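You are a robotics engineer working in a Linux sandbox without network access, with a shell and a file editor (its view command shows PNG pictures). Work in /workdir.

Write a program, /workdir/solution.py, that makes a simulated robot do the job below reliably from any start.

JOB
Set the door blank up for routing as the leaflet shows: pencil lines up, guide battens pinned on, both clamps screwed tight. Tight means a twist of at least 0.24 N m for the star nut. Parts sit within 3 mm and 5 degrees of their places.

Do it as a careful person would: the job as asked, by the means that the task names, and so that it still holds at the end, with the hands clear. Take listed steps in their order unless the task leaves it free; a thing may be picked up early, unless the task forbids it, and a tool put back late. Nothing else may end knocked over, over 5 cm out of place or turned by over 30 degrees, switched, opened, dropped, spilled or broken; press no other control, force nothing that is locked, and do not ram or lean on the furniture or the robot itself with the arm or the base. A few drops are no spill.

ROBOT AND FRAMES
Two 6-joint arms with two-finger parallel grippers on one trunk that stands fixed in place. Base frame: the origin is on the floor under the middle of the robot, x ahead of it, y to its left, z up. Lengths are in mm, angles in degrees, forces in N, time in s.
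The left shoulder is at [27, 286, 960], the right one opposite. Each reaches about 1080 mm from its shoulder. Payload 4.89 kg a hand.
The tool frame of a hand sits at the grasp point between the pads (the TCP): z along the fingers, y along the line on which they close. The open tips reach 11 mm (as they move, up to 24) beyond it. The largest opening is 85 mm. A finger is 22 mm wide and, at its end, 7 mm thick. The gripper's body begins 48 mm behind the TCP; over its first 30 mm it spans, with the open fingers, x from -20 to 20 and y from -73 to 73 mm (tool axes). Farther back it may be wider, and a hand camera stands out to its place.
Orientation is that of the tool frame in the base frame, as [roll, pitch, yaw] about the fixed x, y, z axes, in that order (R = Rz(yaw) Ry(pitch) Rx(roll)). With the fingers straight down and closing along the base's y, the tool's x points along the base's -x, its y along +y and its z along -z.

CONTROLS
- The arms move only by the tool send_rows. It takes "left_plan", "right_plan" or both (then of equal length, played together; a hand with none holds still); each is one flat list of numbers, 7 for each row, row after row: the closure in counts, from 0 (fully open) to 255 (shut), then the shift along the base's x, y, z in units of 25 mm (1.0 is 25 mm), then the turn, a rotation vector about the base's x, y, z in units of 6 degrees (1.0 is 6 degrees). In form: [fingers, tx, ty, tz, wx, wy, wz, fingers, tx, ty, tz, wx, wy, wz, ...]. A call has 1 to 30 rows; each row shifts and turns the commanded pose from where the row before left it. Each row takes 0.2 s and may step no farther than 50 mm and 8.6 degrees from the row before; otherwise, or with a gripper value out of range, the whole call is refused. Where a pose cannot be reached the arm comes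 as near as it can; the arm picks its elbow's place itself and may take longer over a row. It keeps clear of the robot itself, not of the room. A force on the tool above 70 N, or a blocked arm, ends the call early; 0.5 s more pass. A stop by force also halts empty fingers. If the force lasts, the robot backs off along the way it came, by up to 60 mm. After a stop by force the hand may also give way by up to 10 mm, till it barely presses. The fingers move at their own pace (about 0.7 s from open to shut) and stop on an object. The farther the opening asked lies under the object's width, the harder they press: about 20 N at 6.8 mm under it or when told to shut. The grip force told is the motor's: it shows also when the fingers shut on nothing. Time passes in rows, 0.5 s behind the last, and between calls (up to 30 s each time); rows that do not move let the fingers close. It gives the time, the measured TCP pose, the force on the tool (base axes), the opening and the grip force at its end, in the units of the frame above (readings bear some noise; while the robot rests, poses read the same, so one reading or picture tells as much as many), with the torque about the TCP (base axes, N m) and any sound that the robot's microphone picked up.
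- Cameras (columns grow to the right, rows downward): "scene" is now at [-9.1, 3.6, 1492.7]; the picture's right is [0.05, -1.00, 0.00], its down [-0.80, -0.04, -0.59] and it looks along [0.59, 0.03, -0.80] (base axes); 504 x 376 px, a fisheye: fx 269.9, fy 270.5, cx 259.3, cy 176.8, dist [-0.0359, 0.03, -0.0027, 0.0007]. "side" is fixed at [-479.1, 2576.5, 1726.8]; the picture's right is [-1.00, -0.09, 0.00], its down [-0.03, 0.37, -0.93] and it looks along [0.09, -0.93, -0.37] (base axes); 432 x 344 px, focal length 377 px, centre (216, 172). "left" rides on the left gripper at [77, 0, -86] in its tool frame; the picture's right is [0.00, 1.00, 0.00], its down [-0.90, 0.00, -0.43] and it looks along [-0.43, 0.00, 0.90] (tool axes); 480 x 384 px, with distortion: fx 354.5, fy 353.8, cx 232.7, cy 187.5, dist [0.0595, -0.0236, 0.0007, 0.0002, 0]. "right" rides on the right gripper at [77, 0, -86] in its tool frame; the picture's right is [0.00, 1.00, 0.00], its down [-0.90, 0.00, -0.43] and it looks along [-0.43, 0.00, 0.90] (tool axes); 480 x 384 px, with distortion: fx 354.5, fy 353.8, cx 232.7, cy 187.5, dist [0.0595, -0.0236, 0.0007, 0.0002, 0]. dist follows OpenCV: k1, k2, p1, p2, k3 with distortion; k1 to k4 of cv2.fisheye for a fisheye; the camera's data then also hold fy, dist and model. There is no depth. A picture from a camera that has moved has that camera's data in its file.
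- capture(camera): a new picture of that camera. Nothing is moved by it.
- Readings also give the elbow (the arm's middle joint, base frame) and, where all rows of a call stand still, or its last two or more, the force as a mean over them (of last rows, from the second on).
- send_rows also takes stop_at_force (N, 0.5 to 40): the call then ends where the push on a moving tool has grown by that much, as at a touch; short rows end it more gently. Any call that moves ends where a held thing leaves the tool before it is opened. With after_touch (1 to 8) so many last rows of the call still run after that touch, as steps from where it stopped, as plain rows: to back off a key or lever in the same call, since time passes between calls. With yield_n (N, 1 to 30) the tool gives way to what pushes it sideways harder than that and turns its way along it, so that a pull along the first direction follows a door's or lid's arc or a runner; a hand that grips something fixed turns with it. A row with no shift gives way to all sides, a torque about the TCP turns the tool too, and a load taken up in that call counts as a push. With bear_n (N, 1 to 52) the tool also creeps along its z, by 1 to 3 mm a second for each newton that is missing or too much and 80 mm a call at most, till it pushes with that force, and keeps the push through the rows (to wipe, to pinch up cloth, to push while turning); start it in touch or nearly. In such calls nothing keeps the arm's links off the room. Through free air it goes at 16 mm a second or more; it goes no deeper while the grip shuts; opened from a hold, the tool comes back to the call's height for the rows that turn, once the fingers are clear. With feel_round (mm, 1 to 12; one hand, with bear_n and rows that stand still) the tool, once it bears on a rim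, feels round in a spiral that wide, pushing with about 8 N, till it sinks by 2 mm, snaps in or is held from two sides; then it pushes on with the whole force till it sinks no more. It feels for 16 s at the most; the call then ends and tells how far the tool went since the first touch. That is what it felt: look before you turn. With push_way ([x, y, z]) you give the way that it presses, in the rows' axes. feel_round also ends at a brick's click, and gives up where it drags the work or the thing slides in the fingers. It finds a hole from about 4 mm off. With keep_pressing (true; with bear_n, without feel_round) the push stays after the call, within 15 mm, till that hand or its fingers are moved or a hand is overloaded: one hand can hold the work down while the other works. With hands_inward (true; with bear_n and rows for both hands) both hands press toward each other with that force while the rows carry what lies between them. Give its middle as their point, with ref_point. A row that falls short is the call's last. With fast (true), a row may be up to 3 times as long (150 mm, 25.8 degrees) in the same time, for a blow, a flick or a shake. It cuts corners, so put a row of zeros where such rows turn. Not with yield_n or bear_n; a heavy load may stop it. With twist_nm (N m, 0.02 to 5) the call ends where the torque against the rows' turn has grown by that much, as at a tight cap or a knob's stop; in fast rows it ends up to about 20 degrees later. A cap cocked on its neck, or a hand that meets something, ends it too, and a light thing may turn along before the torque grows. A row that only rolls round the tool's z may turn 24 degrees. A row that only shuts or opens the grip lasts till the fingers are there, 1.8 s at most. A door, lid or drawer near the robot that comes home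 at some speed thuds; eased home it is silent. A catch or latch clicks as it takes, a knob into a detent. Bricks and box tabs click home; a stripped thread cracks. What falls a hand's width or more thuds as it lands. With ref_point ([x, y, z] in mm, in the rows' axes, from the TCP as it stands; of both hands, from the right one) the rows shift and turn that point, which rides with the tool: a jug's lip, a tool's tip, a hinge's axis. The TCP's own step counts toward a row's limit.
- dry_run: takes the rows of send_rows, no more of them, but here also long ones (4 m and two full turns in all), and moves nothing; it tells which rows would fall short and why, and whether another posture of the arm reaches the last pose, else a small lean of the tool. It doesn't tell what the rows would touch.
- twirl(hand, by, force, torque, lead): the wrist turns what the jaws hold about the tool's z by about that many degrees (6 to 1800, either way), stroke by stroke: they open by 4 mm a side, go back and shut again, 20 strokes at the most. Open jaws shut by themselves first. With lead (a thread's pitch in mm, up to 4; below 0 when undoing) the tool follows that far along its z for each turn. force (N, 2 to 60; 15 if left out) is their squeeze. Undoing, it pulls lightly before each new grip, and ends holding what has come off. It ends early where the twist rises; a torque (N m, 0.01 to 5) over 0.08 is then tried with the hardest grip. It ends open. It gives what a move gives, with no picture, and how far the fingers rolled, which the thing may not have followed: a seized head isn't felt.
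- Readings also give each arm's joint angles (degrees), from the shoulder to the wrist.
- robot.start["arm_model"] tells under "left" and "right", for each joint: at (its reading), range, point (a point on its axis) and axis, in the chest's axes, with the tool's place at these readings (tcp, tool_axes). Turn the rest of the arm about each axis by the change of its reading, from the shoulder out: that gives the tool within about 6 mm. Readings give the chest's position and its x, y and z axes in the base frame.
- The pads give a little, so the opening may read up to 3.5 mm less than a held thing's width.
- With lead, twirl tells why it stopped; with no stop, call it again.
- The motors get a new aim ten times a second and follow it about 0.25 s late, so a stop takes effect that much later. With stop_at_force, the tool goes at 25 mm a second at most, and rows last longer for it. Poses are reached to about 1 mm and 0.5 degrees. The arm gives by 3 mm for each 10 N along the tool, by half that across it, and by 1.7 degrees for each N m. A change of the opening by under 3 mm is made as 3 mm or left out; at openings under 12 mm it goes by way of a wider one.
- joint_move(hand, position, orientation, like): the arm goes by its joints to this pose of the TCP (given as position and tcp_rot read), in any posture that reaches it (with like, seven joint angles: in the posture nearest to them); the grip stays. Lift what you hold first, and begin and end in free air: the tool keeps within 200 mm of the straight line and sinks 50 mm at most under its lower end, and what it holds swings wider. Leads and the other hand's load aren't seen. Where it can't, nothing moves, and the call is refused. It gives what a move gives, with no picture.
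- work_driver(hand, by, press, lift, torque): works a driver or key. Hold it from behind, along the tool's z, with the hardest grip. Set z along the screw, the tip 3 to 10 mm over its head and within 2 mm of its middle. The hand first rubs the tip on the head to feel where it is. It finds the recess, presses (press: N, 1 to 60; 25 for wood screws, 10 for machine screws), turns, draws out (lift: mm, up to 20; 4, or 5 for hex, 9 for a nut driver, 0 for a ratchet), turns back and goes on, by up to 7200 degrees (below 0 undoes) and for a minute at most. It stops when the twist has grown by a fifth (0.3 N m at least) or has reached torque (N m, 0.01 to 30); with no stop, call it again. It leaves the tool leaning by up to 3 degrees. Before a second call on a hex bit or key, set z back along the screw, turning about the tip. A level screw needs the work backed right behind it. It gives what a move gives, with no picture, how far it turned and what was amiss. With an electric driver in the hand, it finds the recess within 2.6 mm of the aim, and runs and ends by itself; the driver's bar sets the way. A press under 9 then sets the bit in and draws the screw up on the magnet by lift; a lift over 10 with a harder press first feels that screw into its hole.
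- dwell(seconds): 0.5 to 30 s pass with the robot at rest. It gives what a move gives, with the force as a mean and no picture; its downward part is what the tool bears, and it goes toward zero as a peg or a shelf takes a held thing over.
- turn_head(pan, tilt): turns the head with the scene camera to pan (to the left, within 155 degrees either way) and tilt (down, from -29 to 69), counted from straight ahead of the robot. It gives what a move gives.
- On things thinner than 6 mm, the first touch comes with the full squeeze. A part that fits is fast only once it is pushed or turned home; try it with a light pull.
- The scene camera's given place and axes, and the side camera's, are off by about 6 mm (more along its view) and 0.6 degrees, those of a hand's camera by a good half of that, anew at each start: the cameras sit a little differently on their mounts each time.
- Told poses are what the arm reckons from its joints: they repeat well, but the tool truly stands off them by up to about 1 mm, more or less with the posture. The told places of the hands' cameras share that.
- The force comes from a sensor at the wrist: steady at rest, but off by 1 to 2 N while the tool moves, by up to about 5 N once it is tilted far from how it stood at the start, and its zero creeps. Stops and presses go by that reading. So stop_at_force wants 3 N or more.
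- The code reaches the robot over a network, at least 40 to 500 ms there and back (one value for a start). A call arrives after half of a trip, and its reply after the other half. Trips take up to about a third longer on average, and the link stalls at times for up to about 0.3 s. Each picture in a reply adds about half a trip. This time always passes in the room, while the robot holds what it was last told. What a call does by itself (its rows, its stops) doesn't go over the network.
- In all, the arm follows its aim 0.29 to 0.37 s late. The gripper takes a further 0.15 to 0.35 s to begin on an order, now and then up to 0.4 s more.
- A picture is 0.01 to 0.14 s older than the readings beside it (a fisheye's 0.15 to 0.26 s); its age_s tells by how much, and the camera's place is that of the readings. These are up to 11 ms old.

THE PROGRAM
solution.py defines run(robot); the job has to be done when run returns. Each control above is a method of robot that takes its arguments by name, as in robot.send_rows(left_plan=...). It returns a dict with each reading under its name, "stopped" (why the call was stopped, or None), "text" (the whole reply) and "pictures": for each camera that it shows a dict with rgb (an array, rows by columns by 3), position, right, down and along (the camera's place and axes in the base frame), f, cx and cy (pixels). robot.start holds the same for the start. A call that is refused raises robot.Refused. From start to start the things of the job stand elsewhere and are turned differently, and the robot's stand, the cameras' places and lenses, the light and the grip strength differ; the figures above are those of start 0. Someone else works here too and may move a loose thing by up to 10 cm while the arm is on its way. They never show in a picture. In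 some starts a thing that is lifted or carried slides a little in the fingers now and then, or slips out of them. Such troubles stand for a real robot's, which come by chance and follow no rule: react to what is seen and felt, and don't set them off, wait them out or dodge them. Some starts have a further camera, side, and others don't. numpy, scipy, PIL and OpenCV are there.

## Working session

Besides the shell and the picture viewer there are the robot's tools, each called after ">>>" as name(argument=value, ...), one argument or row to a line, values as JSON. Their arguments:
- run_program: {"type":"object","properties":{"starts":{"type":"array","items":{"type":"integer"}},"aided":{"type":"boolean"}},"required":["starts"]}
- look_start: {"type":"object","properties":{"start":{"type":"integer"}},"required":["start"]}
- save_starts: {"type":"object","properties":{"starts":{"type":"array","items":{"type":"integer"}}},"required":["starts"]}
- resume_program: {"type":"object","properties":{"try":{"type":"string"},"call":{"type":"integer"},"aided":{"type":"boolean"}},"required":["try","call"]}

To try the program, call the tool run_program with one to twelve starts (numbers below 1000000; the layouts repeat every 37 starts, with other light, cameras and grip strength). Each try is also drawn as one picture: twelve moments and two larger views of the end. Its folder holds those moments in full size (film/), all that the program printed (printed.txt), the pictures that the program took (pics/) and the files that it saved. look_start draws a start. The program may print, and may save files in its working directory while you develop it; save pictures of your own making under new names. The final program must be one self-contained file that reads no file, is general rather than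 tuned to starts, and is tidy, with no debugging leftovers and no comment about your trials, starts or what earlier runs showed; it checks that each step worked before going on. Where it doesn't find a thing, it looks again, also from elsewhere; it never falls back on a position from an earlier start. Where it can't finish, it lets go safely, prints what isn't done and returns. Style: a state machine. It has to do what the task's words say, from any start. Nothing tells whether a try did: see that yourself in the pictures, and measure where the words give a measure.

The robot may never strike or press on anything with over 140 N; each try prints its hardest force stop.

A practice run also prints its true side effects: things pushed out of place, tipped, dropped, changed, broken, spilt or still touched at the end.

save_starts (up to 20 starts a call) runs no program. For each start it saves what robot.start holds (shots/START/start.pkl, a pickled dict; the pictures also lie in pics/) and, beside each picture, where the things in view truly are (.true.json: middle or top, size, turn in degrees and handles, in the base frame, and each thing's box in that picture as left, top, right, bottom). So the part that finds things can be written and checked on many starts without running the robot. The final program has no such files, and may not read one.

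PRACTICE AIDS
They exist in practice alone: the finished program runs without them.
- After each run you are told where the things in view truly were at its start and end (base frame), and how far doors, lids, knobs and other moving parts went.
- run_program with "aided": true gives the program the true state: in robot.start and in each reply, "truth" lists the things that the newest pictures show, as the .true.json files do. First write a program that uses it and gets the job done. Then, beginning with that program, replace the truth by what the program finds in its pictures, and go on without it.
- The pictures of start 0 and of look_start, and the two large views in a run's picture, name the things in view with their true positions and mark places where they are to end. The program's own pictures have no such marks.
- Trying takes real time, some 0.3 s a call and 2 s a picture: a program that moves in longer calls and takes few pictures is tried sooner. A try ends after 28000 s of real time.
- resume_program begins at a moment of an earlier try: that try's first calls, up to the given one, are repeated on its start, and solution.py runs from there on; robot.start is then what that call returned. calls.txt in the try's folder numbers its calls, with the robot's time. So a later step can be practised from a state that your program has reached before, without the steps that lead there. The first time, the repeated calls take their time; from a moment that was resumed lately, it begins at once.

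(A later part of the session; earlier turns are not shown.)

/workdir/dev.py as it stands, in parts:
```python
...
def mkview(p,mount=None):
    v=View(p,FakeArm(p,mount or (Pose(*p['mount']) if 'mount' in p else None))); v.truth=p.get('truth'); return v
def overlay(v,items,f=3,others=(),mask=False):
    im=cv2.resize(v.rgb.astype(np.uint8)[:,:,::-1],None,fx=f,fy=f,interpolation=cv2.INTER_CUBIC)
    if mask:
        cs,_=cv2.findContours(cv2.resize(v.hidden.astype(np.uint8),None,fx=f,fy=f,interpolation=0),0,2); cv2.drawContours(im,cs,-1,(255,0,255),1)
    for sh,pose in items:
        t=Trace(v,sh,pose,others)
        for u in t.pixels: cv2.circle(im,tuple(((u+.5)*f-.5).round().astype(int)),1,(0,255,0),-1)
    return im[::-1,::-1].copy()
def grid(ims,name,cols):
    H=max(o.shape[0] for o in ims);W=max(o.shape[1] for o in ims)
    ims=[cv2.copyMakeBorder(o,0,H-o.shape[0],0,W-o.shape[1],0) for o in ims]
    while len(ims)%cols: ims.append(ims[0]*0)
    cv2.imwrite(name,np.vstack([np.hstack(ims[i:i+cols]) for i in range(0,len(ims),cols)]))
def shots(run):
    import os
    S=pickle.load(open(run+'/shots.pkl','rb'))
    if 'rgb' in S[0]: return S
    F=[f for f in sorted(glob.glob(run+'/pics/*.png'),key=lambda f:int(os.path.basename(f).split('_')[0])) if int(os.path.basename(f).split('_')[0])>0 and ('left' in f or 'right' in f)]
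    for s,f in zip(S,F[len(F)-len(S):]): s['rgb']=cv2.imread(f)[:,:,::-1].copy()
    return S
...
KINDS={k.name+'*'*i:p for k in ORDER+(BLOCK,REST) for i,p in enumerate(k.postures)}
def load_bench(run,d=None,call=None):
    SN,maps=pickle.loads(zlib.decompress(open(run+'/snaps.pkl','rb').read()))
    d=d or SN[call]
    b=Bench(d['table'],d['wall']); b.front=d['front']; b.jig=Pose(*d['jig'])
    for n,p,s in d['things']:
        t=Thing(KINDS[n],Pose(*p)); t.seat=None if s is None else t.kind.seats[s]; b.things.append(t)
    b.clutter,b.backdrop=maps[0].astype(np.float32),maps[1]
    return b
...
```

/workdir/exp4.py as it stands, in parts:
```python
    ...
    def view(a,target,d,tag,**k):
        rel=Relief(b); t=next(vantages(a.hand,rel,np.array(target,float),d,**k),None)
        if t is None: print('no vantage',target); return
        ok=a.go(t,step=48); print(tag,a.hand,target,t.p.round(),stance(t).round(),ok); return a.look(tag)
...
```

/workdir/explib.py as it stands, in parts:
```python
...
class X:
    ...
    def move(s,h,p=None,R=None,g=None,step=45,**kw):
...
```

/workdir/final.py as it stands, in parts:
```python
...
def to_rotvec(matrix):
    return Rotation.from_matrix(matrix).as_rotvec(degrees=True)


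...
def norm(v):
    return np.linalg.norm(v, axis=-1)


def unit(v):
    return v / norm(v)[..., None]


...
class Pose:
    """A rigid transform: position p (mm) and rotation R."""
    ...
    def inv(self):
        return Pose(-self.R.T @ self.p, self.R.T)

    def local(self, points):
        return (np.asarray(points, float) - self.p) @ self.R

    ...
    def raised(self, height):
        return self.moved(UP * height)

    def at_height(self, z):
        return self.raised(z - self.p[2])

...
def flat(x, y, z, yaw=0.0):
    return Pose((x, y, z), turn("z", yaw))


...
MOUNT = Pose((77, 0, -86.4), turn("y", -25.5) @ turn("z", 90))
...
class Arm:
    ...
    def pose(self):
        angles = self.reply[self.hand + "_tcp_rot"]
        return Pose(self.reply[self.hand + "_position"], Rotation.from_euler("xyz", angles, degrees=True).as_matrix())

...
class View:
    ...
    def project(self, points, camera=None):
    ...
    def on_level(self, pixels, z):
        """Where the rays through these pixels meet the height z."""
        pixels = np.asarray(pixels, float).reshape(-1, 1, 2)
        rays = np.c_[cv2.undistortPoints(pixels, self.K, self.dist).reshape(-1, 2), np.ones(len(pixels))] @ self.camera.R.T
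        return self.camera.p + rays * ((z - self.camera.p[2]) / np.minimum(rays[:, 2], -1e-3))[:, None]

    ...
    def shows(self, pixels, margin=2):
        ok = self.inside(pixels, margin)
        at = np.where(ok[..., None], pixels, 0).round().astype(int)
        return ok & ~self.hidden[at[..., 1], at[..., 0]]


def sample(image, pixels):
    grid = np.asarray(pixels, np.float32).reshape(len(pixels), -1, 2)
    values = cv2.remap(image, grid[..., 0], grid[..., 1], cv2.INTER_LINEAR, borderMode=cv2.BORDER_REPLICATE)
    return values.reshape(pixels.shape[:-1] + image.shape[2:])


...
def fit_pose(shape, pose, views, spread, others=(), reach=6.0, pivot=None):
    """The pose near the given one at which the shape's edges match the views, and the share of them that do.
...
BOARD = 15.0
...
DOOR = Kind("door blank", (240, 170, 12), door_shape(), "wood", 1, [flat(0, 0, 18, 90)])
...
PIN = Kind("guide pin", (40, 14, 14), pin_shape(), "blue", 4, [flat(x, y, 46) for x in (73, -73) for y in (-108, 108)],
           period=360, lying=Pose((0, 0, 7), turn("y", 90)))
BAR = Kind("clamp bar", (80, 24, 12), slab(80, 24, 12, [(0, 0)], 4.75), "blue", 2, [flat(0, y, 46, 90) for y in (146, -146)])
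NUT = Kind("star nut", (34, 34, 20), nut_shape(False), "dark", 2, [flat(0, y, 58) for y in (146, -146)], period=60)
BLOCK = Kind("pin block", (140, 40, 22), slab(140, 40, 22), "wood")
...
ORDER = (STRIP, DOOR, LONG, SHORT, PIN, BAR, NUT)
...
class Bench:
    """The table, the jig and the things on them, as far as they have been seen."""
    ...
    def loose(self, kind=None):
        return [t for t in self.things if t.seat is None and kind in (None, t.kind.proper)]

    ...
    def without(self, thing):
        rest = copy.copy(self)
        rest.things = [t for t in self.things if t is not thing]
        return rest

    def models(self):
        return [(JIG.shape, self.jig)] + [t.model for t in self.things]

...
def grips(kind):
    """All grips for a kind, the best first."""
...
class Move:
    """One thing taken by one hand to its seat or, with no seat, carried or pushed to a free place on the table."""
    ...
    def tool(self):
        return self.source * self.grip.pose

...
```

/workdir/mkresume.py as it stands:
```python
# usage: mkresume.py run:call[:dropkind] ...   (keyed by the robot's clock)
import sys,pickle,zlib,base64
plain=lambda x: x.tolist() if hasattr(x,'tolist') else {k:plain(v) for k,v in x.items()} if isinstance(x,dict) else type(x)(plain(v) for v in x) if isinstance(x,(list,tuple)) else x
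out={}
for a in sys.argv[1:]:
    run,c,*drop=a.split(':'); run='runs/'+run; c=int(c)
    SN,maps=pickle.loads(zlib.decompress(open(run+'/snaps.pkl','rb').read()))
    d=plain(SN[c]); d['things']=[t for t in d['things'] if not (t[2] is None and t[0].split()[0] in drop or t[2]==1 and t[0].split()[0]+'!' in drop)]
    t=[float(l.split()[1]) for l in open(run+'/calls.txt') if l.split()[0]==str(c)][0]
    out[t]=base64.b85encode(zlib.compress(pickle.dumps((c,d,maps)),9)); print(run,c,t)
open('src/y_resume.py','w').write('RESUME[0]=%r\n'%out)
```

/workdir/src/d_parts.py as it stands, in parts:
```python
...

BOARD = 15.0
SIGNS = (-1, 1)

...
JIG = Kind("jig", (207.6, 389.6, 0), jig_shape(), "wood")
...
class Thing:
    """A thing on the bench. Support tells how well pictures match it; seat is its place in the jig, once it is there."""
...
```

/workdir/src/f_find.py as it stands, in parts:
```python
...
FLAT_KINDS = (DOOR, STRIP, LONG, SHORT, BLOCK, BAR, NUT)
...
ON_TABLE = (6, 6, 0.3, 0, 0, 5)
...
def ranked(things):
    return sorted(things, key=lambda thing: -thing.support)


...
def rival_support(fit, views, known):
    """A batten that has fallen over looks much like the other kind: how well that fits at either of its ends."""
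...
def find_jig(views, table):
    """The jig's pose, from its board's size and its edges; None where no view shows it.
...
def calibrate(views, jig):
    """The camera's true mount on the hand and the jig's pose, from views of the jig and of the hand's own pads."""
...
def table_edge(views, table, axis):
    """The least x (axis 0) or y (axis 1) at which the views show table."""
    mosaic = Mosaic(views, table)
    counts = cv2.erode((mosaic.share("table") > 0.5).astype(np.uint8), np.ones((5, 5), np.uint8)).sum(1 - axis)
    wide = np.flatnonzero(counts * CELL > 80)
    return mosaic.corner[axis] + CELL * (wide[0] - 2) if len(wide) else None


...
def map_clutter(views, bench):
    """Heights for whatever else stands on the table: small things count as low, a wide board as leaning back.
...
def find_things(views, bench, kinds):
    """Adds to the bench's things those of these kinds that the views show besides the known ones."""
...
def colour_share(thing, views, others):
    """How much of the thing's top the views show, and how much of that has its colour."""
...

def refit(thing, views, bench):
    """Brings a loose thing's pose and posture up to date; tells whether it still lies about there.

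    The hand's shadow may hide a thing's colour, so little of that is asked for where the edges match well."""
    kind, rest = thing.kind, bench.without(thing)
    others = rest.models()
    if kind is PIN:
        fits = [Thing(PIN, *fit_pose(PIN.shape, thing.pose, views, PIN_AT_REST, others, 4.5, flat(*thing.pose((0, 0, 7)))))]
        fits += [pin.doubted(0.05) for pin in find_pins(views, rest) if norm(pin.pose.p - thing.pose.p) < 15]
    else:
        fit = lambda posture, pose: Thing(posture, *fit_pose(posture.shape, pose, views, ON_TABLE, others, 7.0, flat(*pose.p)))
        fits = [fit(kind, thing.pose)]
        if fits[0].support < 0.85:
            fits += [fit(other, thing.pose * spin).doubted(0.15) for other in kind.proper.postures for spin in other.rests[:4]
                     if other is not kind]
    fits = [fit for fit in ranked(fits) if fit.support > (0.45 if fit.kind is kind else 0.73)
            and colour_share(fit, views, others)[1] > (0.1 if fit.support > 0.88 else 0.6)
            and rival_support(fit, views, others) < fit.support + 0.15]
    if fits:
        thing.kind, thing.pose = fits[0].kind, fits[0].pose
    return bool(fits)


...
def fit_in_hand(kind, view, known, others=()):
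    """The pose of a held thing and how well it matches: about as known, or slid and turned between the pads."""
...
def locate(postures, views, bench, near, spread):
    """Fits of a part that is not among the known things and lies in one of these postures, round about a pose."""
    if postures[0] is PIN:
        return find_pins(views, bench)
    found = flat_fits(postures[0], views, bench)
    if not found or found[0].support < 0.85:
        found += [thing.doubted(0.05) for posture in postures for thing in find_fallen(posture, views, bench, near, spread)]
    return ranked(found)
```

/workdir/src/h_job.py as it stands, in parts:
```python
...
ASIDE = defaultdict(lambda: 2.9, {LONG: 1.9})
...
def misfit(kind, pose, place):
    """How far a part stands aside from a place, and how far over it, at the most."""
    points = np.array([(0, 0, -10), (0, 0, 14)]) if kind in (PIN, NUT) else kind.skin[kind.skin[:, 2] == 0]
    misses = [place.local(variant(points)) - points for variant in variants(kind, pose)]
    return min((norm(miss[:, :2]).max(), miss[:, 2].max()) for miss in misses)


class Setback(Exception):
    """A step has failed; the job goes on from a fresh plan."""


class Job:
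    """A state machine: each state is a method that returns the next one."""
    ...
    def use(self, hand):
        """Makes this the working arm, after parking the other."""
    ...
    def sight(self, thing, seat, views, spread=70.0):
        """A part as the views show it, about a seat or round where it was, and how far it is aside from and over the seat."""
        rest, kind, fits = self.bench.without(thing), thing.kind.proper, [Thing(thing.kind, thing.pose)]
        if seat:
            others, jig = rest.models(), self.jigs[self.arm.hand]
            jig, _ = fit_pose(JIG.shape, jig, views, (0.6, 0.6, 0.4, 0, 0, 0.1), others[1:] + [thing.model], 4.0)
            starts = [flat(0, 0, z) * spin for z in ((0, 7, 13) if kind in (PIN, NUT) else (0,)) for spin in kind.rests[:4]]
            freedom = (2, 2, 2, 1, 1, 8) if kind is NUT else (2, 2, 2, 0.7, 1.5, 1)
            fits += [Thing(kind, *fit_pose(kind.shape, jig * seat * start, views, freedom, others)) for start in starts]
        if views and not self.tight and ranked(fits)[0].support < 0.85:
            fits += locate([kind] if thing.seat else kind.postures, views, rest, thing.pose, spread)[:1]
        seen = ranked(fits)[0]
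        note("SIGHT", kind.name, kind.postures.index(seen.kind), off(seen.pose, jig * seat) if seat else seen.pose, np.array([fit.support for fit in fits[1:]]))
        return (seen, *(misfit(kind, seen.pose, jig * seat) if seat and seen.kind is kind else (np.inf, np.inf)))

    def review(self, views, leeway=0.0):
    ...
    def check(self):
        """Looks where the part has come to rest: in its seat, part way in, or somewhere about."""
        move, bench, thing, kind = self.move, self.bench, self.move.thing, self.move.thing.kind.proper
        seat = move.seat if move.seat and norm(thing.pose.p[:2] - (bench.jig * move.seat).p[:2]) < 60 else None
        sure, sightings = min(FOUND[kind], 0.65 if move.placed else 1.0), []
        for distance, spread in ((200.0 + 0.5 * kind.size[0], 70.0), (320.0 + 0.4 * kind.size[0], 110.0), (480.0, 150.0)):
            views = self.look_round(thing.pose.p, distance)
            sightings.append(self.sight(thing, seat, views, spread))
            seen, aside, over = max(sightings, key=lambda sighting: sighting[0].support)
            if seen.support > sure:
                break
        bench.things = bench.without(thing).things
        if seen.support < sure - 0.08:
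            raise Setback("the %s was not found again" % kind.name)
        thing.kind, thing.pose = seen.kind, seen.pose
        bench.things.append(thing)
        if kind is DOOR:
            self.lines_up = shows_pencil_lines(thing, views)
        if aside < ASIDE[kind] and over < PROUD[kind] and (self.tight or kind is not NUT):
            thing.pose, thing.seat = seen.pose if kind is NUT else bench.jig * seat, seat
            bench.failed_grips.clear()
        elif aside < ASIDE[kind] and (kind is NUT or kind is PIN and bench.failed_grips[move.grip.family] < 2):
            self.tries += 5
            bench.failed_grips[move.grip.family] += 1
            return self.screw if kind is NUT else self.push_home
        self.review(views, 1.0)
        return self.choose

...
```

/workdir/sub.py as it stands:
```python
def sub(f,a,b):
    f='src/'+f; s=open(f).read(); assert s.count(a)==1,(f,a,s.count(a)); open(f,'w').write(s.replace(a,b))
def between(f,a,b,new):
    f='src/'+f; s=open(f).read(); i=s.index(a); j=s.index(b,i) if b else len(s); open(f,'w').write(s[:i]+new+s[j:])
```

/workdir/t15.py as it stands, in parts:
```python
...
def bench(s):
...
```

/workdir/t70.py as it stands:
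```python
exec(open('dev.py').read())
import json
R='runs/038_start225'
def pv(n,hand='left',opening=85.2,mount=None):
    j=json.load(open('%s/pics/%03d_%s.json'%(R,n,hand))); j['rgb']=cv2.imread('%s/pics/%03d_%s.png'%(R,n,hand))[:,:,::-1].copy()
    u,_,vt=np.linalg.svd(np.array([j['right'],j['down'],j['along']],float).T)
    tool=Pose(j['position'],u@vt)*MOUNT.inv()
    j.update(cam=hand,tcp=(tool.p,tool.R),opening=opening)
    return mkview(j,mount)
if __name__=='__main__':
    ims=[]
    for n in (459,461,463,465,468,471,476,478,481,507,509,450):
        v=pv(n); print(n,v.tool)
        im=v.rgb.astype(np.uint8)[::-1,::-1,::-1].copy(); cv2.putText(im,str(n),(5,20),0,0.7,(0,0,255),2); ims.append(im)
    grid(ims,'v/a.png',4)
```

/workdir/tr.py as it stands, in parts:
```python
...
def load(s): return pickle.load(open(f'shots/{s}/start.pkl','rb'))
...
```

```bash
cd /workdir && cat > t71.py <<'E'
exec(open('t70.py').read().split("if __name__")[0])
import os
F=[f for f in sorted(glob.glob(R+'/pics/*.png'),key=lambda f:int(os.path.basename(f).split('_')[0])) if int(os.path.basename(f).split('_')[0])>0]
C=[l.split() for l in open(R+'/calls.txt') if 'capture' in l]
print(len(F),len(C))
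print([(os.path.basename(f)[:-4],c[0]) for f,c in zip(F,C) if int(c[0])>385][:22])
views=[pv(n,'right') for n in (6,9,11,13)]+[pv(n) for n in (17,19,22,24)]
b=Bench(740,-600); b.jig=find_jig(views,740); print(b.jig)
jigs={};mounts={}
for hand,extra in (('left',(27,29,32)),('right',(36,38,41))):
    own=[v for v in views if v.hand==hand]+[pv(n,hand) for n in extra]
    mounts[hand],jigs[hand],s=calibrate(own,b.jig); print(hand,mounts[hand].p-MOUNT.p,jigs[hand],s)
b.jig,b.table=jigs['right'],np.mean([j.p[2] for j in jigs.values()])-BOARD
wall,b.front=(table_edge(views,b.table,a) for a in (1,0)); b.wall=wall-15
for kinds in (FLAT_KINDS,(PIN,)):
    find_things(views,b,kinds); map_clutter(views,b)
print(b.things)
KNAME={p:n for n,p in KINDS.items()}; pk=lambda p:(p.p,p.R)
things=[(KNAME[t.kind],pk(t.pose),None) for t in b.things if t.kind in (BLOCK,NUT)]
things+=[('door rest',pk(t.pose.at_height(b.table)),None) for t in b.things if t.kind is DOOR]
things+=[(KNAME[k],pk(b.jig*s),i) for k in ORDER[:-1] for i,s in enumerate(k.seats)]
d=dict(table=b.table,wall=b.wall,front=b.front,jig=pk(b.jig),jigs={h:pk(p) for h,p in jigs.items()},mounts={h:pk(p) for h,p in mounts.items()},held=None,things=things,kind=None)
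open(R+'/snaps.pkl','wb').write(zlib.compress(pickle.dumps(({0:d},(b.clutter.astype(np.int16),b.backdrop)))))
E
python3 t71.py
```

```text
134 134
[('432_right', '386'), ('435_right', '389'), ('447_left', '400'), ('450_left', '403'), ('455_left', '408'), ('459_left', '412'), ('461_left', '414'), ('463_left', '416'), ('465_left', '418'), ('468_left', '420'), ('471_left', '423'), ('476_left', '428'), ('478_left', '430'), ('481_left', '433'), ('507_left', '453'), ('509_left', '455'), ('531_left', '474'), ('533_left', '476'), ('555_left', '495'), ('557_left', '497'), ('579_left', '516'), ('581_left', '518')]
(841.5, 9.9, 756.3; yaw 0.08, lean 0.00)
left [-1.16 -2.76  4.47] (840.7, 8.8, 755.3; yaw -0.03, lean 0.00) 0.8849926590919495
right [ 1.23 -1.01  3.49] (840.3, 10.5, 755.8; yaw 0.02, lean 0.00) 0.8955246210098267
[door blank at (933.2, 346.9, 762.6; yaw 6.52, lean 0.00), backing strip at (664.2, 133.6, 740.8; yaw 87.08, lean 0.00), backing strip at (667.2, -127.4, 740.9; yaw 96.53, lean 0.00), long batten at (855.4, -283.3, 740.1; yaw -0.07, lean 0.00), long batten at (861.7, -226.7, 740.7; yaw 173.18, lean 0.00), short batten at (887.0, -383.5, 740.7; yaw 1.66, lean 0.00), short batten at (912.4, -496.8, 740.4; yaw 13.71, lean 0.00), pin block at (670.7, 364.1, 740.3; yaw 89.92, lean 0.00), clamp bar at (887.4, -336.3, 740.2; yaw 9.22, lean 0.00), clamp bar at (771.6, -520.8, 740.4; yaw 115.37, lean 0.00), star nut at (648.2, -302.3, 740.4; yaw 21.00, lean 0.00), star nut at (657.4, -373.2, 740.5; yaw 15.21, lean 0.00), guide pin at (716.0, 507.4, 747.6; yaw -30.74, lean 90.00), guide pin at (789.4, 212.8, 747.5; yaw 161.51, lean 90.00), guide pin at (734.8, 357.0, 747.5; yaw -52.35, lean 90.00), guide pin at (816.4, 507.6, 747.6; yaw 88.83, lean 90.00)]
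```

```bash
cd /workdir && cat > t72.py <<'E'
exec(open('t70.py').read().split("if __name__")[0])
import time
SN,maps=pickle.loads(zlib.decompress(open(R+'/snaps.pkl','rb').read())); d=SN[0]
mount=Pose(*d['mounts']['left'])
b=load_bench(R,call=0); b.jig=Pose(*d['jigs']['left'])
nut=[t for t in b.things if t.kind is NUT][0]; rest=b.without(nut)
ims=[]
def crop(v,t,f=4):
    im=overlay(v,[t.model],f,rest.models())[::-1,::-1]; X,Y=(v.project(t.pose((0,0,12)))*f).astype(int)
    im=cv2.copyMakeBorder(im,250,250,250,250,0); return im[Y:Y+500,X:X+500][::-1,::-1].copy()
for ns,spread in (((459,461),70),((463,465),110),((459,463,465,468,471),70)):
    V=[pv(n,mount=mount) for n in ns]; t0=time.time()
    near=flat(745,-100,790) if len(ns)==2 else flat(735,-180,760)
    found=locate(NUT.postures,V,rest,near,spread)
    print(ns,'%.1fs'%(time.time()-t0),[(NUT.postures.index(t.kind),t.pose,round(t.support,2)) for t in found[:5]])
    for k in NUT.postures:
        t=next((t for t in found if t.kind is k),None)
        if t: print('   ',NUT.postures.index(k),t.pose,t.support); ims+=[crop(pv(n,mount=mount),t) for n in (468,471)]
grid(ims,'v/a.png',4)
E
python3 t72.py
```

```text
(459, 461) 6.8s [(1, (722.7, -180.7, 748.6; yaw -86.20, lean 28.12), 0.81), (1, (722.7, -180.7, 748.5; yaw 152.02, lean 28.17), 0.8), (0, (727.2, -180.9, 740.5; yaw -28.08, lean 28.80), 0.8), (1, (722.7, -180.7, 748.6; yaw -86.12, lean 28.20), 0.79), (0, (717.8, -189.2, 747.1; yaw 81.40, lean 47.00), 0.66)]
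    0 (727.2, -180.9, 740.5; yaw -28.08, lean 28.80) 0.7965663194656372
    1 (722.7, -180.7, 748.6; yaw -86.20, lean 28.12) 0.8061511039733886
(463, 465) 9.1s [(1, (722.9, -181.1, 747.5; yaw -86.53, lean 27.75), 0.81), (0, (727.0, -181.2, 739.8; yaw -86.41, lean 27.59), 0.81), (1, (722.9, -181.1, 747.5; yaw -86.58, lean 27.80), 0.81), (0, (727.0, -181.2, 739.7; yaw -86.51, lean 27.53), 0.8), (1, (722.9, -181.1, 747.5; yaw -86.55, lean 27.82), 0.8)]
    0 (727.0, -181.2, 739.8; yaw -86.41, lean 27.59) 0.8055582165718078
    1 (722.9, -181.1, 747.5; yaw -86.53, lean 27.75) 0.807337474822998
(459, 463, 465, 468, 471) 12.8s [(1, (722.8, -181.1, 747.4; yaw 37.67, lean 27.82), 0.82), (1, (722.9, -181.0, 747.4; yaw -142.26, lean 27.90), 0.81), (1, (722.9, -181.0, 747.5; yaw -28.31, lean 27.92), 0.8), (1, (722.9, -181.0, 747.5; yaw -142.17, lean 27.96), 0.78), (0, (726.8, -181.3, 740.3; yaw -142.21, lean 27.00), 0.78)]
    0 (726.8, -181.3, 740.3; yaw -142.21, lean 27.00) 0.7779567956924438
    1 (722.8, -181.1, 747.4; yaw 37.67, lean 27.82) 0.8157132983207702
```

View /workdir/v/a.png

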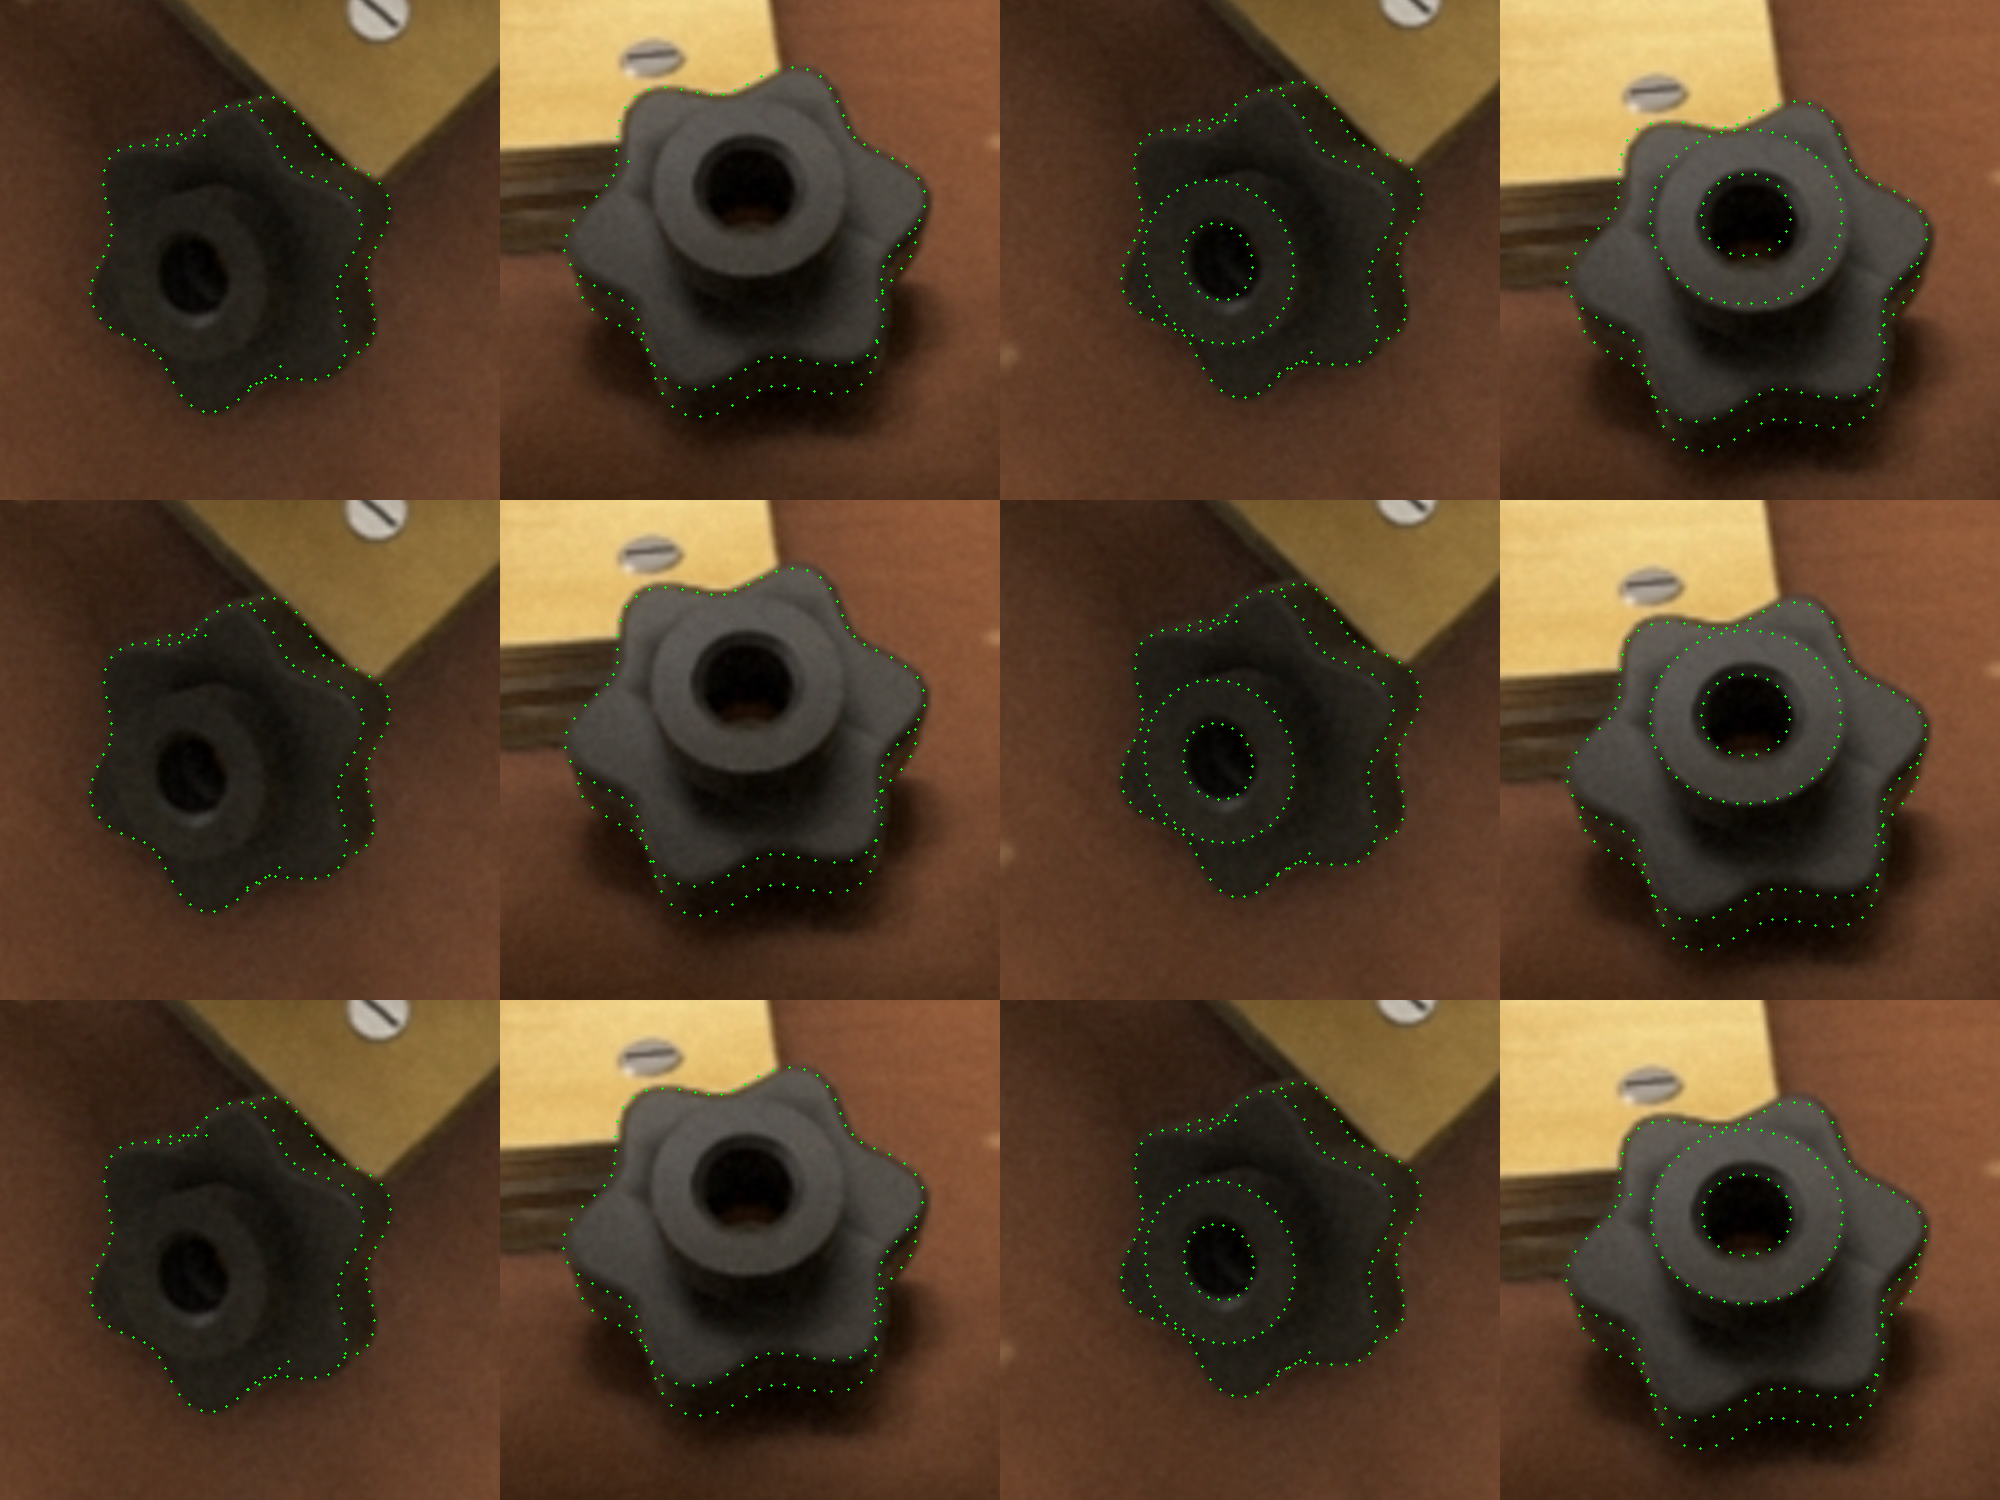

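```bash
cd /workdir && cat > t73.py <<'E'
exec(open('t70.py').read().split("if __name__")[0])
def hole_contrast(pose,view,z):
    t=np.arange(16)*np.pi/8
    rings=np.array([np.c_[r*np.cos(t),r*np.sin(t),np.full(16,z)] for r in (1.2,2.8,6.0,7.5)])
    px=view.project(pose(rings))
    if not view.shows(px).all(): return np.nan
    tones=sample(view.tone,px).mean(2)
    return np.median(tones[2:]-tones[:2])
def ang(pose,v): return np.degrees(np.arccos(unit(v.camera.p-pose((0,0,20)))@pose.R[:,2]))
SN,maps=pickle.loads(zlib.decompress(open(R+'/snaps.pkl','rb').read())); d=SN[0]
mount=Pose(*d['mounts']['left'])
b=load_bench(R,call=0); b.jig=Pose(*d['jigs']['left'])
nut=[t for t in b.things if t.kind is NUT][0]; rest=b.without(nut)
V=[pv(n,mount=mount) for n in (459,461)]
P=[t for t in locate(NUT.postures,V,rest,flat(745,-100,790),70) if t.kind is NUT][0].pose
pickle.dump((P.p,P.R),open('v/hubup.pkl','wb'))
for n in (459,461,463,465,468,471):
    v=pv(n,mount=mount); print(n,'%.0f'%ang(P,v),np.array([hole_contrast(P,v,z) for z in (20,29)]))
held=(pv(476).tool.raised(-30)).inv()*P
for n in (476,478,481):
    v=pv(n,opening=34,mount=mount); p,s=fit_in_hand(NUT,v,v.tool*held,rest.models()); print(n,'%.2f %.0f'%(s,ang(p,v)),np.array([hole_contrast(p,v,z) for z in (20,29)]))
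out=[]
for Rr in sorted(glob.glob('runs/03[35]_*')+glob.glob('runs/02[79]_*')):
    try: S=shots(Rr)
    except Exception as e: continue
    for i,s in enumerate(S):
        j=s['job']
        if j.get('kind')!='star nut' or s['tag'] not in('approach','carry','seat','check'): continue
        v=mkview(s)
        if j['held'] is not None:
            p,sup=fit_pose(NUT.shape,v.tool*Pose(*j['held']),[v],(2,2,2,1,1,3),(),5.0)
        else:
            c=[Pose(*p) for n,p,st in j['things'] if n=='star nut' and st is None]
            if not c: continue
            p=min(c,key=lambda p:norm(v.project(p.p)-(240,170)))
            p,sup=fit_pose(NUT.shape,p,[v],ON_TABLE,(),7.0)
        if sup>0.5: out.append((Rr,i,s['tag'],sup,ang(p,v),norm(v.camera.p-p.p),hole_contrast(p,v,20),hole_contrast(p,v,29)))
pickle.dump(out,open('v/holes.pkl','wb'))
for tag in ('approach','carry','seat','check'):
    A=np.array([o[3:] for o in out if o[2]==tag]); A=A[np.isfinite(A).all(1)]
    print(tag,len(A),'ang',np.percentile(A[:,1],(0,50,100)),'h20',np.percentile(A[:,3],(0,5,50,95,100)),'h29',np.percentile(A[:,4],(0,5,50,95,100)),'diff',np.percentile(A[:,4]-A[:,3],(0,5,50,95,99,100)))
print(sorted([(round(o[7]-o[6],2),o[0],o[1],o[2],round(o[3],2),round(o[4])) for o in out if np.isfinite(o[7]-o[6]) and o[2]!='check'],reverse=True)[:10])
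E
time python3 t73.py
```

```text
459 29 [0.09 0.59]
461 46 [nan nan]
463 28 [0.09 0.51]
465 43 [-0.2   0.48]
468 27 [0.11 0.65]
471 22 [0.38 1.4 ]
476 0.69 39 [-0.69  1.29]
478 0.78 38 [-0.02  0.15]
481 0.78 38 [-0.06  0.18]
approach 321 ang [ 0.04 16.74 48.5 ] h20 [0.03 0.15 0.66 0.91 1.13] h29 [-0.27 -0.21  0.15  0.85  1.07] diff [-1.25 -0.94 -0.4   0.03  0.05  0.09]
carry 89 ang [35.93 38.39 42.34] h20 [0.28 0.38 0.51 0.61 0.7 ] h29 [-0.24 -0.2  -0.11  0.09  0.15] diff [-0.92 -0.78 -0.61 -0.3  -0.24 -0.22]
seat 194 ang [35.42 38.24 47.25] h20 [0.12 0.2  0.3  0.46 0.55] h29 [-0.27 -0.16  0.02  0.08  0.1 ] diff [-0.75 -0.61 -0.28 -0.16 -0.11 -0.1 ]
check 108 ang [ 7.25 13.03 21.8 ] h20 [-1.53 -1.51 -1.29 -0.68  0.64] h29 [-1.34 -0.84 -0.23  0.23  0.6 ] diff [-0.09  0.24  0.93  1.66  1.72  1.79]
[(np.float32(0.09), 'runs/035_start213', 113, 'approach', 0.85, 2), (np.float32(0.06), 'runs/035_start222', 148, 'approach', 0.77, 8), (np.float32(0.05), 'runs/035_start223', 113, 'approach', 0.96, 2), (np.float32(0.05), 'runs/035_start214', 110, 'approach', 0.94, 2), (np.float32(0.05), 'runs/033_start206', 128, 'approach', 0.99, 2), (np.float32(0.05), 'runs/027_start23', 118, 'approach', 0.94, 3), (np.float32(0.04), 'runs/035_start217', 110, 'approach', 0.89, 3), (np.float32(0.04), 'runs/029_start130', 116, 'approach', 0.87, 2), (np.float32(0.04), 'runs/029_start126', 114, 'approach', 0.78, 2), (np.float32(0.04), 'runs/027_start25', 115, 'approach', 0.98, 1)]
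real	1m24.169s
user	1m17.836s
sys	0m3.115s
```

```bash
cd /workdir && cp -r src src_bak_038 && cat sub.py && cat > e1.py <<'E'
from sub import sub
sub('f_find.py','''def refit(thing, views, bench):''','''def told_by_hole(thing, views):
    """A nut's star looks alike from both sides; the height at which its dark hole shows tells which way up it is."""
    if thing.kind.proper is not NUT:
        return thing
    rise, evidence = HUB if thing.kind is NUT else -HUB, 0.0
    rings = thing.pose(np.array([[[(r * np.cos(a), r * np.sin(a), z) for a in np.arange(16) * np.pi / 8]
                                  for r in (1.2, 2.8, 6.0, 7.5)] for z in (20, 20 + rise)]))
    for view in views:
        pixels = view.project(rings)
        if view.shows(pixels).all() and unit(thing.pose.local(view.camera.p))[2] > 0.6:
            tones = sample(view.tone, pixels).mean(3)
            own, other = np.median(tones[:, 2:] - tones[:, :2], (1, 2))
            evidence += other - abs(own)
    if evidence < 0.2:
        return thing
    pose = thing.pose * Pose((0, 0, rise))
    if pose.lean < 8:
        pose = Pose(np.mean([view.on_level(view.project(pose.p), thing.pose.p[2])[0] for view in views], 0), pose.R)
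    return Thing(NUT.postures[thing.kind is NUT], pose, thing.support)


def refit(thing, views, bench):''')
sub('f_find.py','''            and rival_support(fit, views, others) < fit.support + 0.15]
    if fits:
        thing.kind, thing.pose = fits[0].kind, fits[0].pose
''','''            and rival_support(fit, views, others) < fit.support + 0.15]
    if fits:
        best = told_by_hole(fits[0], views)
        thing.kind, thing.pose = best.kind, best.pose
''')
sub('f_find.py','''    return ranked(found)''','''    return ranked(told_by_hole(thing, views) for thing in found)''')
sub('d_parts.py','''BOARD = 15.0
''','''BOARD, HUB = 15.0, 9.0
''')
E
python3 e1.py && cat > t74.py <<'E'
exec(open('t70.py').read().split("if __name__")[0])
import sys
src=open('src/f_find.py').read(); src=src[src.index('def told_by_hole'):src.index('def refit')].replace('    if evidence < 0.2:','    EV.append(evidence)\n    if evidence < 0.2:'); EV=[]; exec(src)
out=[]
for Rr in sorted(glob.glob('runs/03[35]_*')+glob.glob('runs/02[79]_*'))[int(sys.argv[1])::2]:
    try: S=shots(Rr)
    except Exception as e: continue
    for i,s in enumerate(S):
        j=s['job']
        if s['tag'] not in('approach','search','check') or j['jig'] is None: continue
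        c=[Pose(*p) for n,p,st in j['things'] if n=='star nut' and st is None]
        if not c: continue
        v=mkview(s)
        for p in c:
            if not v.shows(v.project(p((0,0,20)))[None])[0]: continue
            p,sup=fit_pose(NUT.shape,p,[v],ON_TABLE,[(JIG.shape,Pose(*j['jig']))],7.0,flat(*p.p))
            if sup>0.45:
                told_by_hole(Thing(NUT,p,sup),[v]); out.append((round(float(EV[-1]),2),Rr,i,s['tag'],round(sup,2),round(norm(v.camera.p-p.p)),round(p.p[2])))
print(len(out),np.percentile([o[0] for o in out],(0,5,50,95,99,100))); print(sorted(out,reverse=True)[:8])
E
(python3 t74.py 0 & python3 t74.py 1; wait)
```

```text
def sub(f,a,b):
    f='src/'+f; s=open(f).read(); assert s.count(a)==1,(f,a,s.count(a)); open(f,'w').write(s.replace(a,b))
def between(f,a,b,new):
    f='src/'+f; s=open(f).read(); i=s.index(a); j=s.index(b,i) if b else len(s); open(f,'w').write(s[:i]+new+s[j:])
401 [-2.81 -1.49 -0.48  0.02  0.04  0.05]
[(0.05, 'runs/035_start214', 110, 'approach', 0.94, 189, 741), (0.05, 'runs/033_start206', 128, 'approach', 0.99, 184, 741), (0.04, 'runs/029_start130', 116, 'approach', 0.87, 187, 741), (0.04, 'runs/027_start25', 115, 'approach', 0.98, 191, 740), (0.04, 'runs/027_start16', 120, 'approach', 0.86, 190, 741), (0.03, 'runs/035_start222', 148, 'approach', 0.8, 185, 739), (0.03, 'runs/035_start212', 116, 'approach', 0.95, 190, 741), (0.03, 'runs/033_start202', 153, 'approach', 0.96, 193, 741)]
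422 [-2.33 -1.59 -0.55  0.01  0.05  0.11]
[(0.11, 'runs/035_start213', 103, 'check', 0.9, 313, 740), (0.09, 'runs/035_start213', 113, 'approach', 0.85, 194, 740), (0.07, 'runs/035_start213', 65, 'check', 0.84, 337, 740), (0.05, 'runs/035_start223', 113, 'approach', 0.96, 186, 741), (0.05, 'runs/035_start213', 97, 'approach', 0.79, 220, 740), (0.05, 'runs/027_start23', 118, 'approach', 0.94, 192, 740), (0.04, 'runs/035_start217', 110, 'approach', 0.89, 183, 740), (0.04, 'runs/029_start126', 114, 'approach', 0.78, 192, 740)]
```

```bash
cd /workdir && cat > e1.py <<'E'
from sub import sub,between
between('f_find.py','def told_by_hole','def refit','''def told_by_hole(thing, views):
    """A nut's star looks alike from both sides; the height at which its dark hole shows tells which way up it is."""
    if thing.kind.proper is not NUT:
        return thing
    rise = HUB if thing.kind is NUT else -HUB
    rings = thing.pose(np.array([[[(r * np.cos(a), r * np.sin(a), z) for a in np.arange(16) * np.pi / 8]
                                  for r in (1.2, 2.8, 6.0, 7.5)] for z in (20, 20 + rise)]))
    views = [v for v in views if v.shows(v.project(rings)).all() and unit(thing.pose.local(v.camera.p))[2] > 0.6]
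    tones = [sample(view.tone, view.project(rings)).mean(3) for view in views]
    darkness = [np.median(tone[:, 2:] - tone[:, :2], (1, 2)) for tone in tones]
    if sum(other - abs(own) for own, other in darkness) < 0.2:
        return thing
    pose = thing.pose * Pose((0, 0, rise))
    if pose.lean < 8:
        pose = Pose(np.mean([view.on_level(view.project(pose.p), thing.pose.p[2])[0] for view in views], 0), pose.R)
    return Thing(NUT.postures[thing.kind is NUT], pose, thing.support)


''')
E
python3 e1.py && cat > t75.py <<'E'
exec(open('t70.py').read().split("if __name__")[0])
def note(*a): print(*a)
def off(a,b): return '%s%s'%((a.p-b.p).round(1),to_rotvec(a.R@b.R.T).round(2))
exec(open('src/h_job.py').read())
SN,maps=pickle.loads(zlib.decompress(open(R+'/snaps.pkl','rb').read())); d=SN[0]
mount=Pose(*d['mounts']['left'])
b=load_bench(R,call=0); b.jig=Pose(*d['jigs']['left'])
nut=[t for t in b.things if t.kind is NUT][0]
j=Job.__new__(Job); j.bench=b; j.jigs={'left':b.jig}; j.arm=type('A',(),dict(hand='left')); j.tight=False
nut.pose=flat(745,-100,790)
for ns,sp in (((459,461),70),((463,465),110)):
    V=[pv(n,mount=mount) for n in ns]; s=j.sight(nut,None,V,sp); print(ns,NUT.postures.index(s[0].kind),s)
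t=Thing(NUT,Pose(*pickle.load(open('v/hubup.pkl','rb')))); rest=b.without(nut); rest.things.append(t); t0=t.pose
for n in (468,471):
    t.kind,t.pose=NUT,t0; print(n,refit(t,[pv(n,mount=mount)],rest),NUT.postures.index(t.kind),t.pose)
    print(n,refit(t,[pv(n,mount=mount)],rest),NUT.postures.index(t.kind),t.pose)
nut.pose=b.jig*NUT.seats[0]
for ns in ((507,509),(531,533),(555,557),(579,581)):
    V=[pv(n,mount=mount) for n in ns]; s=j.sight(nut,NUT.seats[0],V); print(ns,NUT.postures.index(s[0].kind),s)
    bar=[t for t in b.things if t.kind is BAR][0]; print('bar',colour_share(bar,V,b.without(bar).models()),j.sight(bar,bar.seat,V))
E
python3 t75.py
```

```text
SIGHT star nut 1 (722.7, -180.7, 748.6; yaw -86.20, lean 28.12) [0.81]
(459, 461) 1 (star nut at (722.7, -180.7, 748.6; yaw -86.20, lean 28.12), inf, inf)
SIGHT star nut 1 (722.9, -181.1, 747.5; yaw -86.53, lean 27.75) [0.81]
(463, 465) 1 (star nut at (722.9, -181.1, 747.5; yaw -86.53, lean 27.75), inf, inf)
468 True 1 (722.7, -181.1, 748.4; yaw -28.01, lean 28.80)
468 True 1 (722.8, -181.1, 748.4; yaw -27.95, lean 28.80)
471 True 1 (723.5, -180.5, 748.2; yaw -27.96, lean 28.80)
471 True 1 (722.7, -180.8, 748.0; yaw -25.82, lean 28.80)
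SIGHT star nut 0 [ 0.1 -0.1 -7.8][ 0.19  1.34 47.22] [0.65 0.32 0.48 0.82 0.41 0.27 0.41 0.53 0.32 0.36 0.28 0.51 0.69]
(507, 509) 0 (star nut at (840.7, 154.8, 805.7; yaw 47.22, lean 1.31), np.float64(0.3893350812329668), np.float64(-7.764801390640969))
SIGHT clamp bar 0 [ 1.3  0.3 -0.4][-0.49 -1.27 -1.9 ] [0.85 0.87]
bar (np.float64(0.65), np.float64(0.9230769230769231)) (clamp bar at (841.9, 155.2, 801.1; yaw 88.08, lean 1.37), np.float64(2.7006230860436933), np.float64(0.20888622573772864))
SIGHT star nut 0 [-0.3 -0.2 -7.9][-1.64  1.18 -9.57] [0.92 0.34 0.32 0.88 0.5  0.32 0.29 0.54 0.38 0.27 0.31 0.48]
(531, 533) 0 (star nut at (840.5, 154.7, 805.6; yaw -9.60, lean 2.01), np.float64(0.681488229263514), np.float64(-7.927940332031312))
SIGHT clamp bar 0 [ 1.   0.7 -0.5][ 0.63  0.2  -3.91] [0.85 0.85]
bar (np.float64(0.65), np.float64(0.9423076923076923)) (clamp bar at (841.8, 155.6, 801.0; yaw 86.07, lean 0.66), np.float64(4.041199341452736), np.float64(-0.012530932269328332))
SIGHT star nut 0 [-0.7  0.1 -7.9][0.13 1.88 4.77] [0.88 0.85 0.28 0.36 0.51 0.48 0.27 0.29 0.49 0.38 0.28 0.3 ]
(555, 557) 0 (star nut at (840.0, 154.9, 805.8; yaw 4.77, lean 1.88), np.float64(1.0750566938887793), np.float64(-7.9216759299886235))
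SIGHT clamp bar 0 [ 1.   0.1 -0.3][ 0.32  0.04 -5.54] [0.77 0.72]
bar (np.float64(0.65), np.float64(0.8846153846153846)) (clamp bar at (841.8, 154.9, 801.4; yaw 84.45, lean 0.33), np.float64(5.035336234618614), np.float64(-0.11298029044348823))
SIGHT star nut 0 [-0.5  0.6 -8. ][ 0.19  1.73 -1.16] [0.87 0.41 0.22 0.63 0.52 0.33 0.25 0.44 0.45 0.28 0.25 0.28]
(579, 581) 0 (star nut at (840.2, 155.5, 805.7; yaw -1.17, lean 1.74), np.float64(1.0366250126432377), np.float64(-8.027901126956408))
SIGHT clamp bar 0 [ 1.   0.5 -0.3][ -0.19  -0.03 172.54] [0.63 0.8 ]
bar (np.float64(0.625), np.float64(0.92)) (clamp bar at (841.7, 155.5, 801.5; yaw -97.46, lean 0.13), np.float64(6.4924154933521105), np.float64(-0.2075457293240106))
```

```bash
cd /workdir && cat > e1.py <<'E'
from sub import sub,between
sub('h_job.py','''        seen = ranked(fits)[0]
''','''        seen = ranked(fits)[0]
        if seat and seen.kind is NUT and not self.tight and hangs_upside_down(seen.pose, jig * seat):
            seen = Thing(NUT.postures[1], seen.pose * Pose((0, 0, HUB)), seen.support)
''')
sub('h_job.py','''class Setback(Exception):''','''def hangs_upside_down(nut, place):
    """Whether a nut on its stud has its star lower than its hub would let it."""
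    aside, over = misfit(NUT, nut, place)
    return aside < ASIDE[NUT] and over < -HUB / 2


class Setback(Exception):''')
sub('h_job.py','''            self.tries += 5
''','''            self.tries, self.trouble = self.tries + 5, "a %s would not go home" % kind.name
''')
E
python3 e1.py && cat > t76.py <<'E'
exec(open('dev.py').read())
import copy
R='runs/038_start225'
SN,maps=pickle.loads(zlib.decompress(open(R+'/snaps.pkl','rb').read())); d=SN[0]
for c,pose in ((412,flat(745,-100,740.5)),(452,Pose(*d['jigs']['left'])*NUT.seats[0])):
    e=copy.deepcopy(d); i=[k for k,t in enumerate(e['things']) if t[0]=='star nut'][0]
    e['things'][i]=('star nut',(pose.p,pose.R),None); SN[c]=e
open(R+'/snaps.pkl','wb').write(zlib.compress(pickle.dumps((SN,maps))))
E
python3 t76.py && python3 mkresume.py 038_start225:412 038_start225:452 && cat > src/z_stud.py <<'E'

# dev: begins with the check of a nut that sits on the stud
_c2=Job.choose
def choose(self):
    if CALLS[0]==453:
        CALLS[0]+=1
        nut=self.bench.loose(NUT)[0]; self.use('left')
        self.move=Move(0,'left',nut,nut.pose,grips(NUT)[0],50); self.move.seat=self.move.target=NUT.seats[0]; self.move.placed=True
        return self.check
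    return _c2(self)
Job.choose=choose
E
cat build.sh; ./build.sh src/x_exp.py src/y_resume.py src/z_stud.py
```

```text
runs/038_start225 412 862.5
runs/038_start225 452 1341.5
#!/bin/bash
# usage: build.sh [extra files]
cat src/[a-w]_*.py "$@" > solution.py && python3 -m py_compile solution.py && wc -l solution.py
2295 solution.py
```

>>> resume_program(
  try="038_start225",
  call=412,
)

```text
start 225: the program ran to its end; ended at 1132 s after 54 calls; force stops 0; side effects: none; picture: runs/039_start225/film.png
truly, at the start (base frame, mm): door blank middle [933.0, 348.0, 768.0], turned 7.0 degrees; guide pin middle [730.0, 362.0, 747.0], turned 38.0 degrees; guide pin middle [710.0, 511.0, 747.0], turned 58.0 degrees; guide pin middle [795.0, 214.0, 747.0], turned -99.0 degrees; backing strip middle [664.0, 134.0, 749.0], turned -93.0 degrees; long guide batten middle [862.0, -228.0, 748.0], turned -7.0 degrees; short guide batten middle [887.0, -384.0, 748.0], turned 92.0 degrees; clamp bar middle [771.0, -522.0, 746.0], turned -65.0 degrees; backing strip middle [667.0, -128.0, 749.0], turned -83.0 degrees; long guide batten middle [855.0, -284.0, 748.0], turned 0.0 degrees; short guide batten middle [912.0, -498.0, 748.0], turned 104.0 degrees; clamp bar middle [887.0, -337.0, 746.0], turned -171.0 degrees; star nut middle [657.0, -375.0, 750.0], turned -44.0 degrees; star nut middle [648.0, -303.0, 750.0], turned 21.0 degrees; guide pin block middle [670.0, 365.0, 751.0], turned -90.0 degrees
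truly, at the end (base frame, mm): door blank middle [840.0, 9.0, 779.0], turned 90.0 degrees; guide pin middle [913.0, 118.0, 795.0], turned 79.0 degrees; guide pin middle [767.0, -99.0, 795.0], turned 84.0 degrees; guide pin middle [767.0, 118.0, 795.0], turned 85.0 degrees; backing strip middle [897.0, 10.0, 764.0], turned -90.0 degrees; long guide batten middle [767.0, 10.0, 793.0], turned -90.0 degrees; short guide batten middle [840.0, 118.0, 793.0], turned 90.0 degrees; clamp bar middle [840.0, -137.0, 807.0], turned 90.0 degrees; backing strip middle [783.0, 10.0, 764.0], turned -90.0 degrees; long guide batten middle [914.0, 10.0, 793.0], turned 90.0 degrees; short guide batten middle [840.0, -98.0, 793.0], turned -90.0 degrees; clamp bar middle [840.0, 156.0, 807.0], turned -90.0 degrees; star nut middle [718.0, -180.0, 756.0], turned 94.0 degrees; star nut middle [840.0, 156.0, 823.0], turned 17.0 degrees
Not done: 1 x star nut
Not done: the pencil lines were not seen on the door's upper face
seated 14 calls 466 real 401 [] caught 0
```

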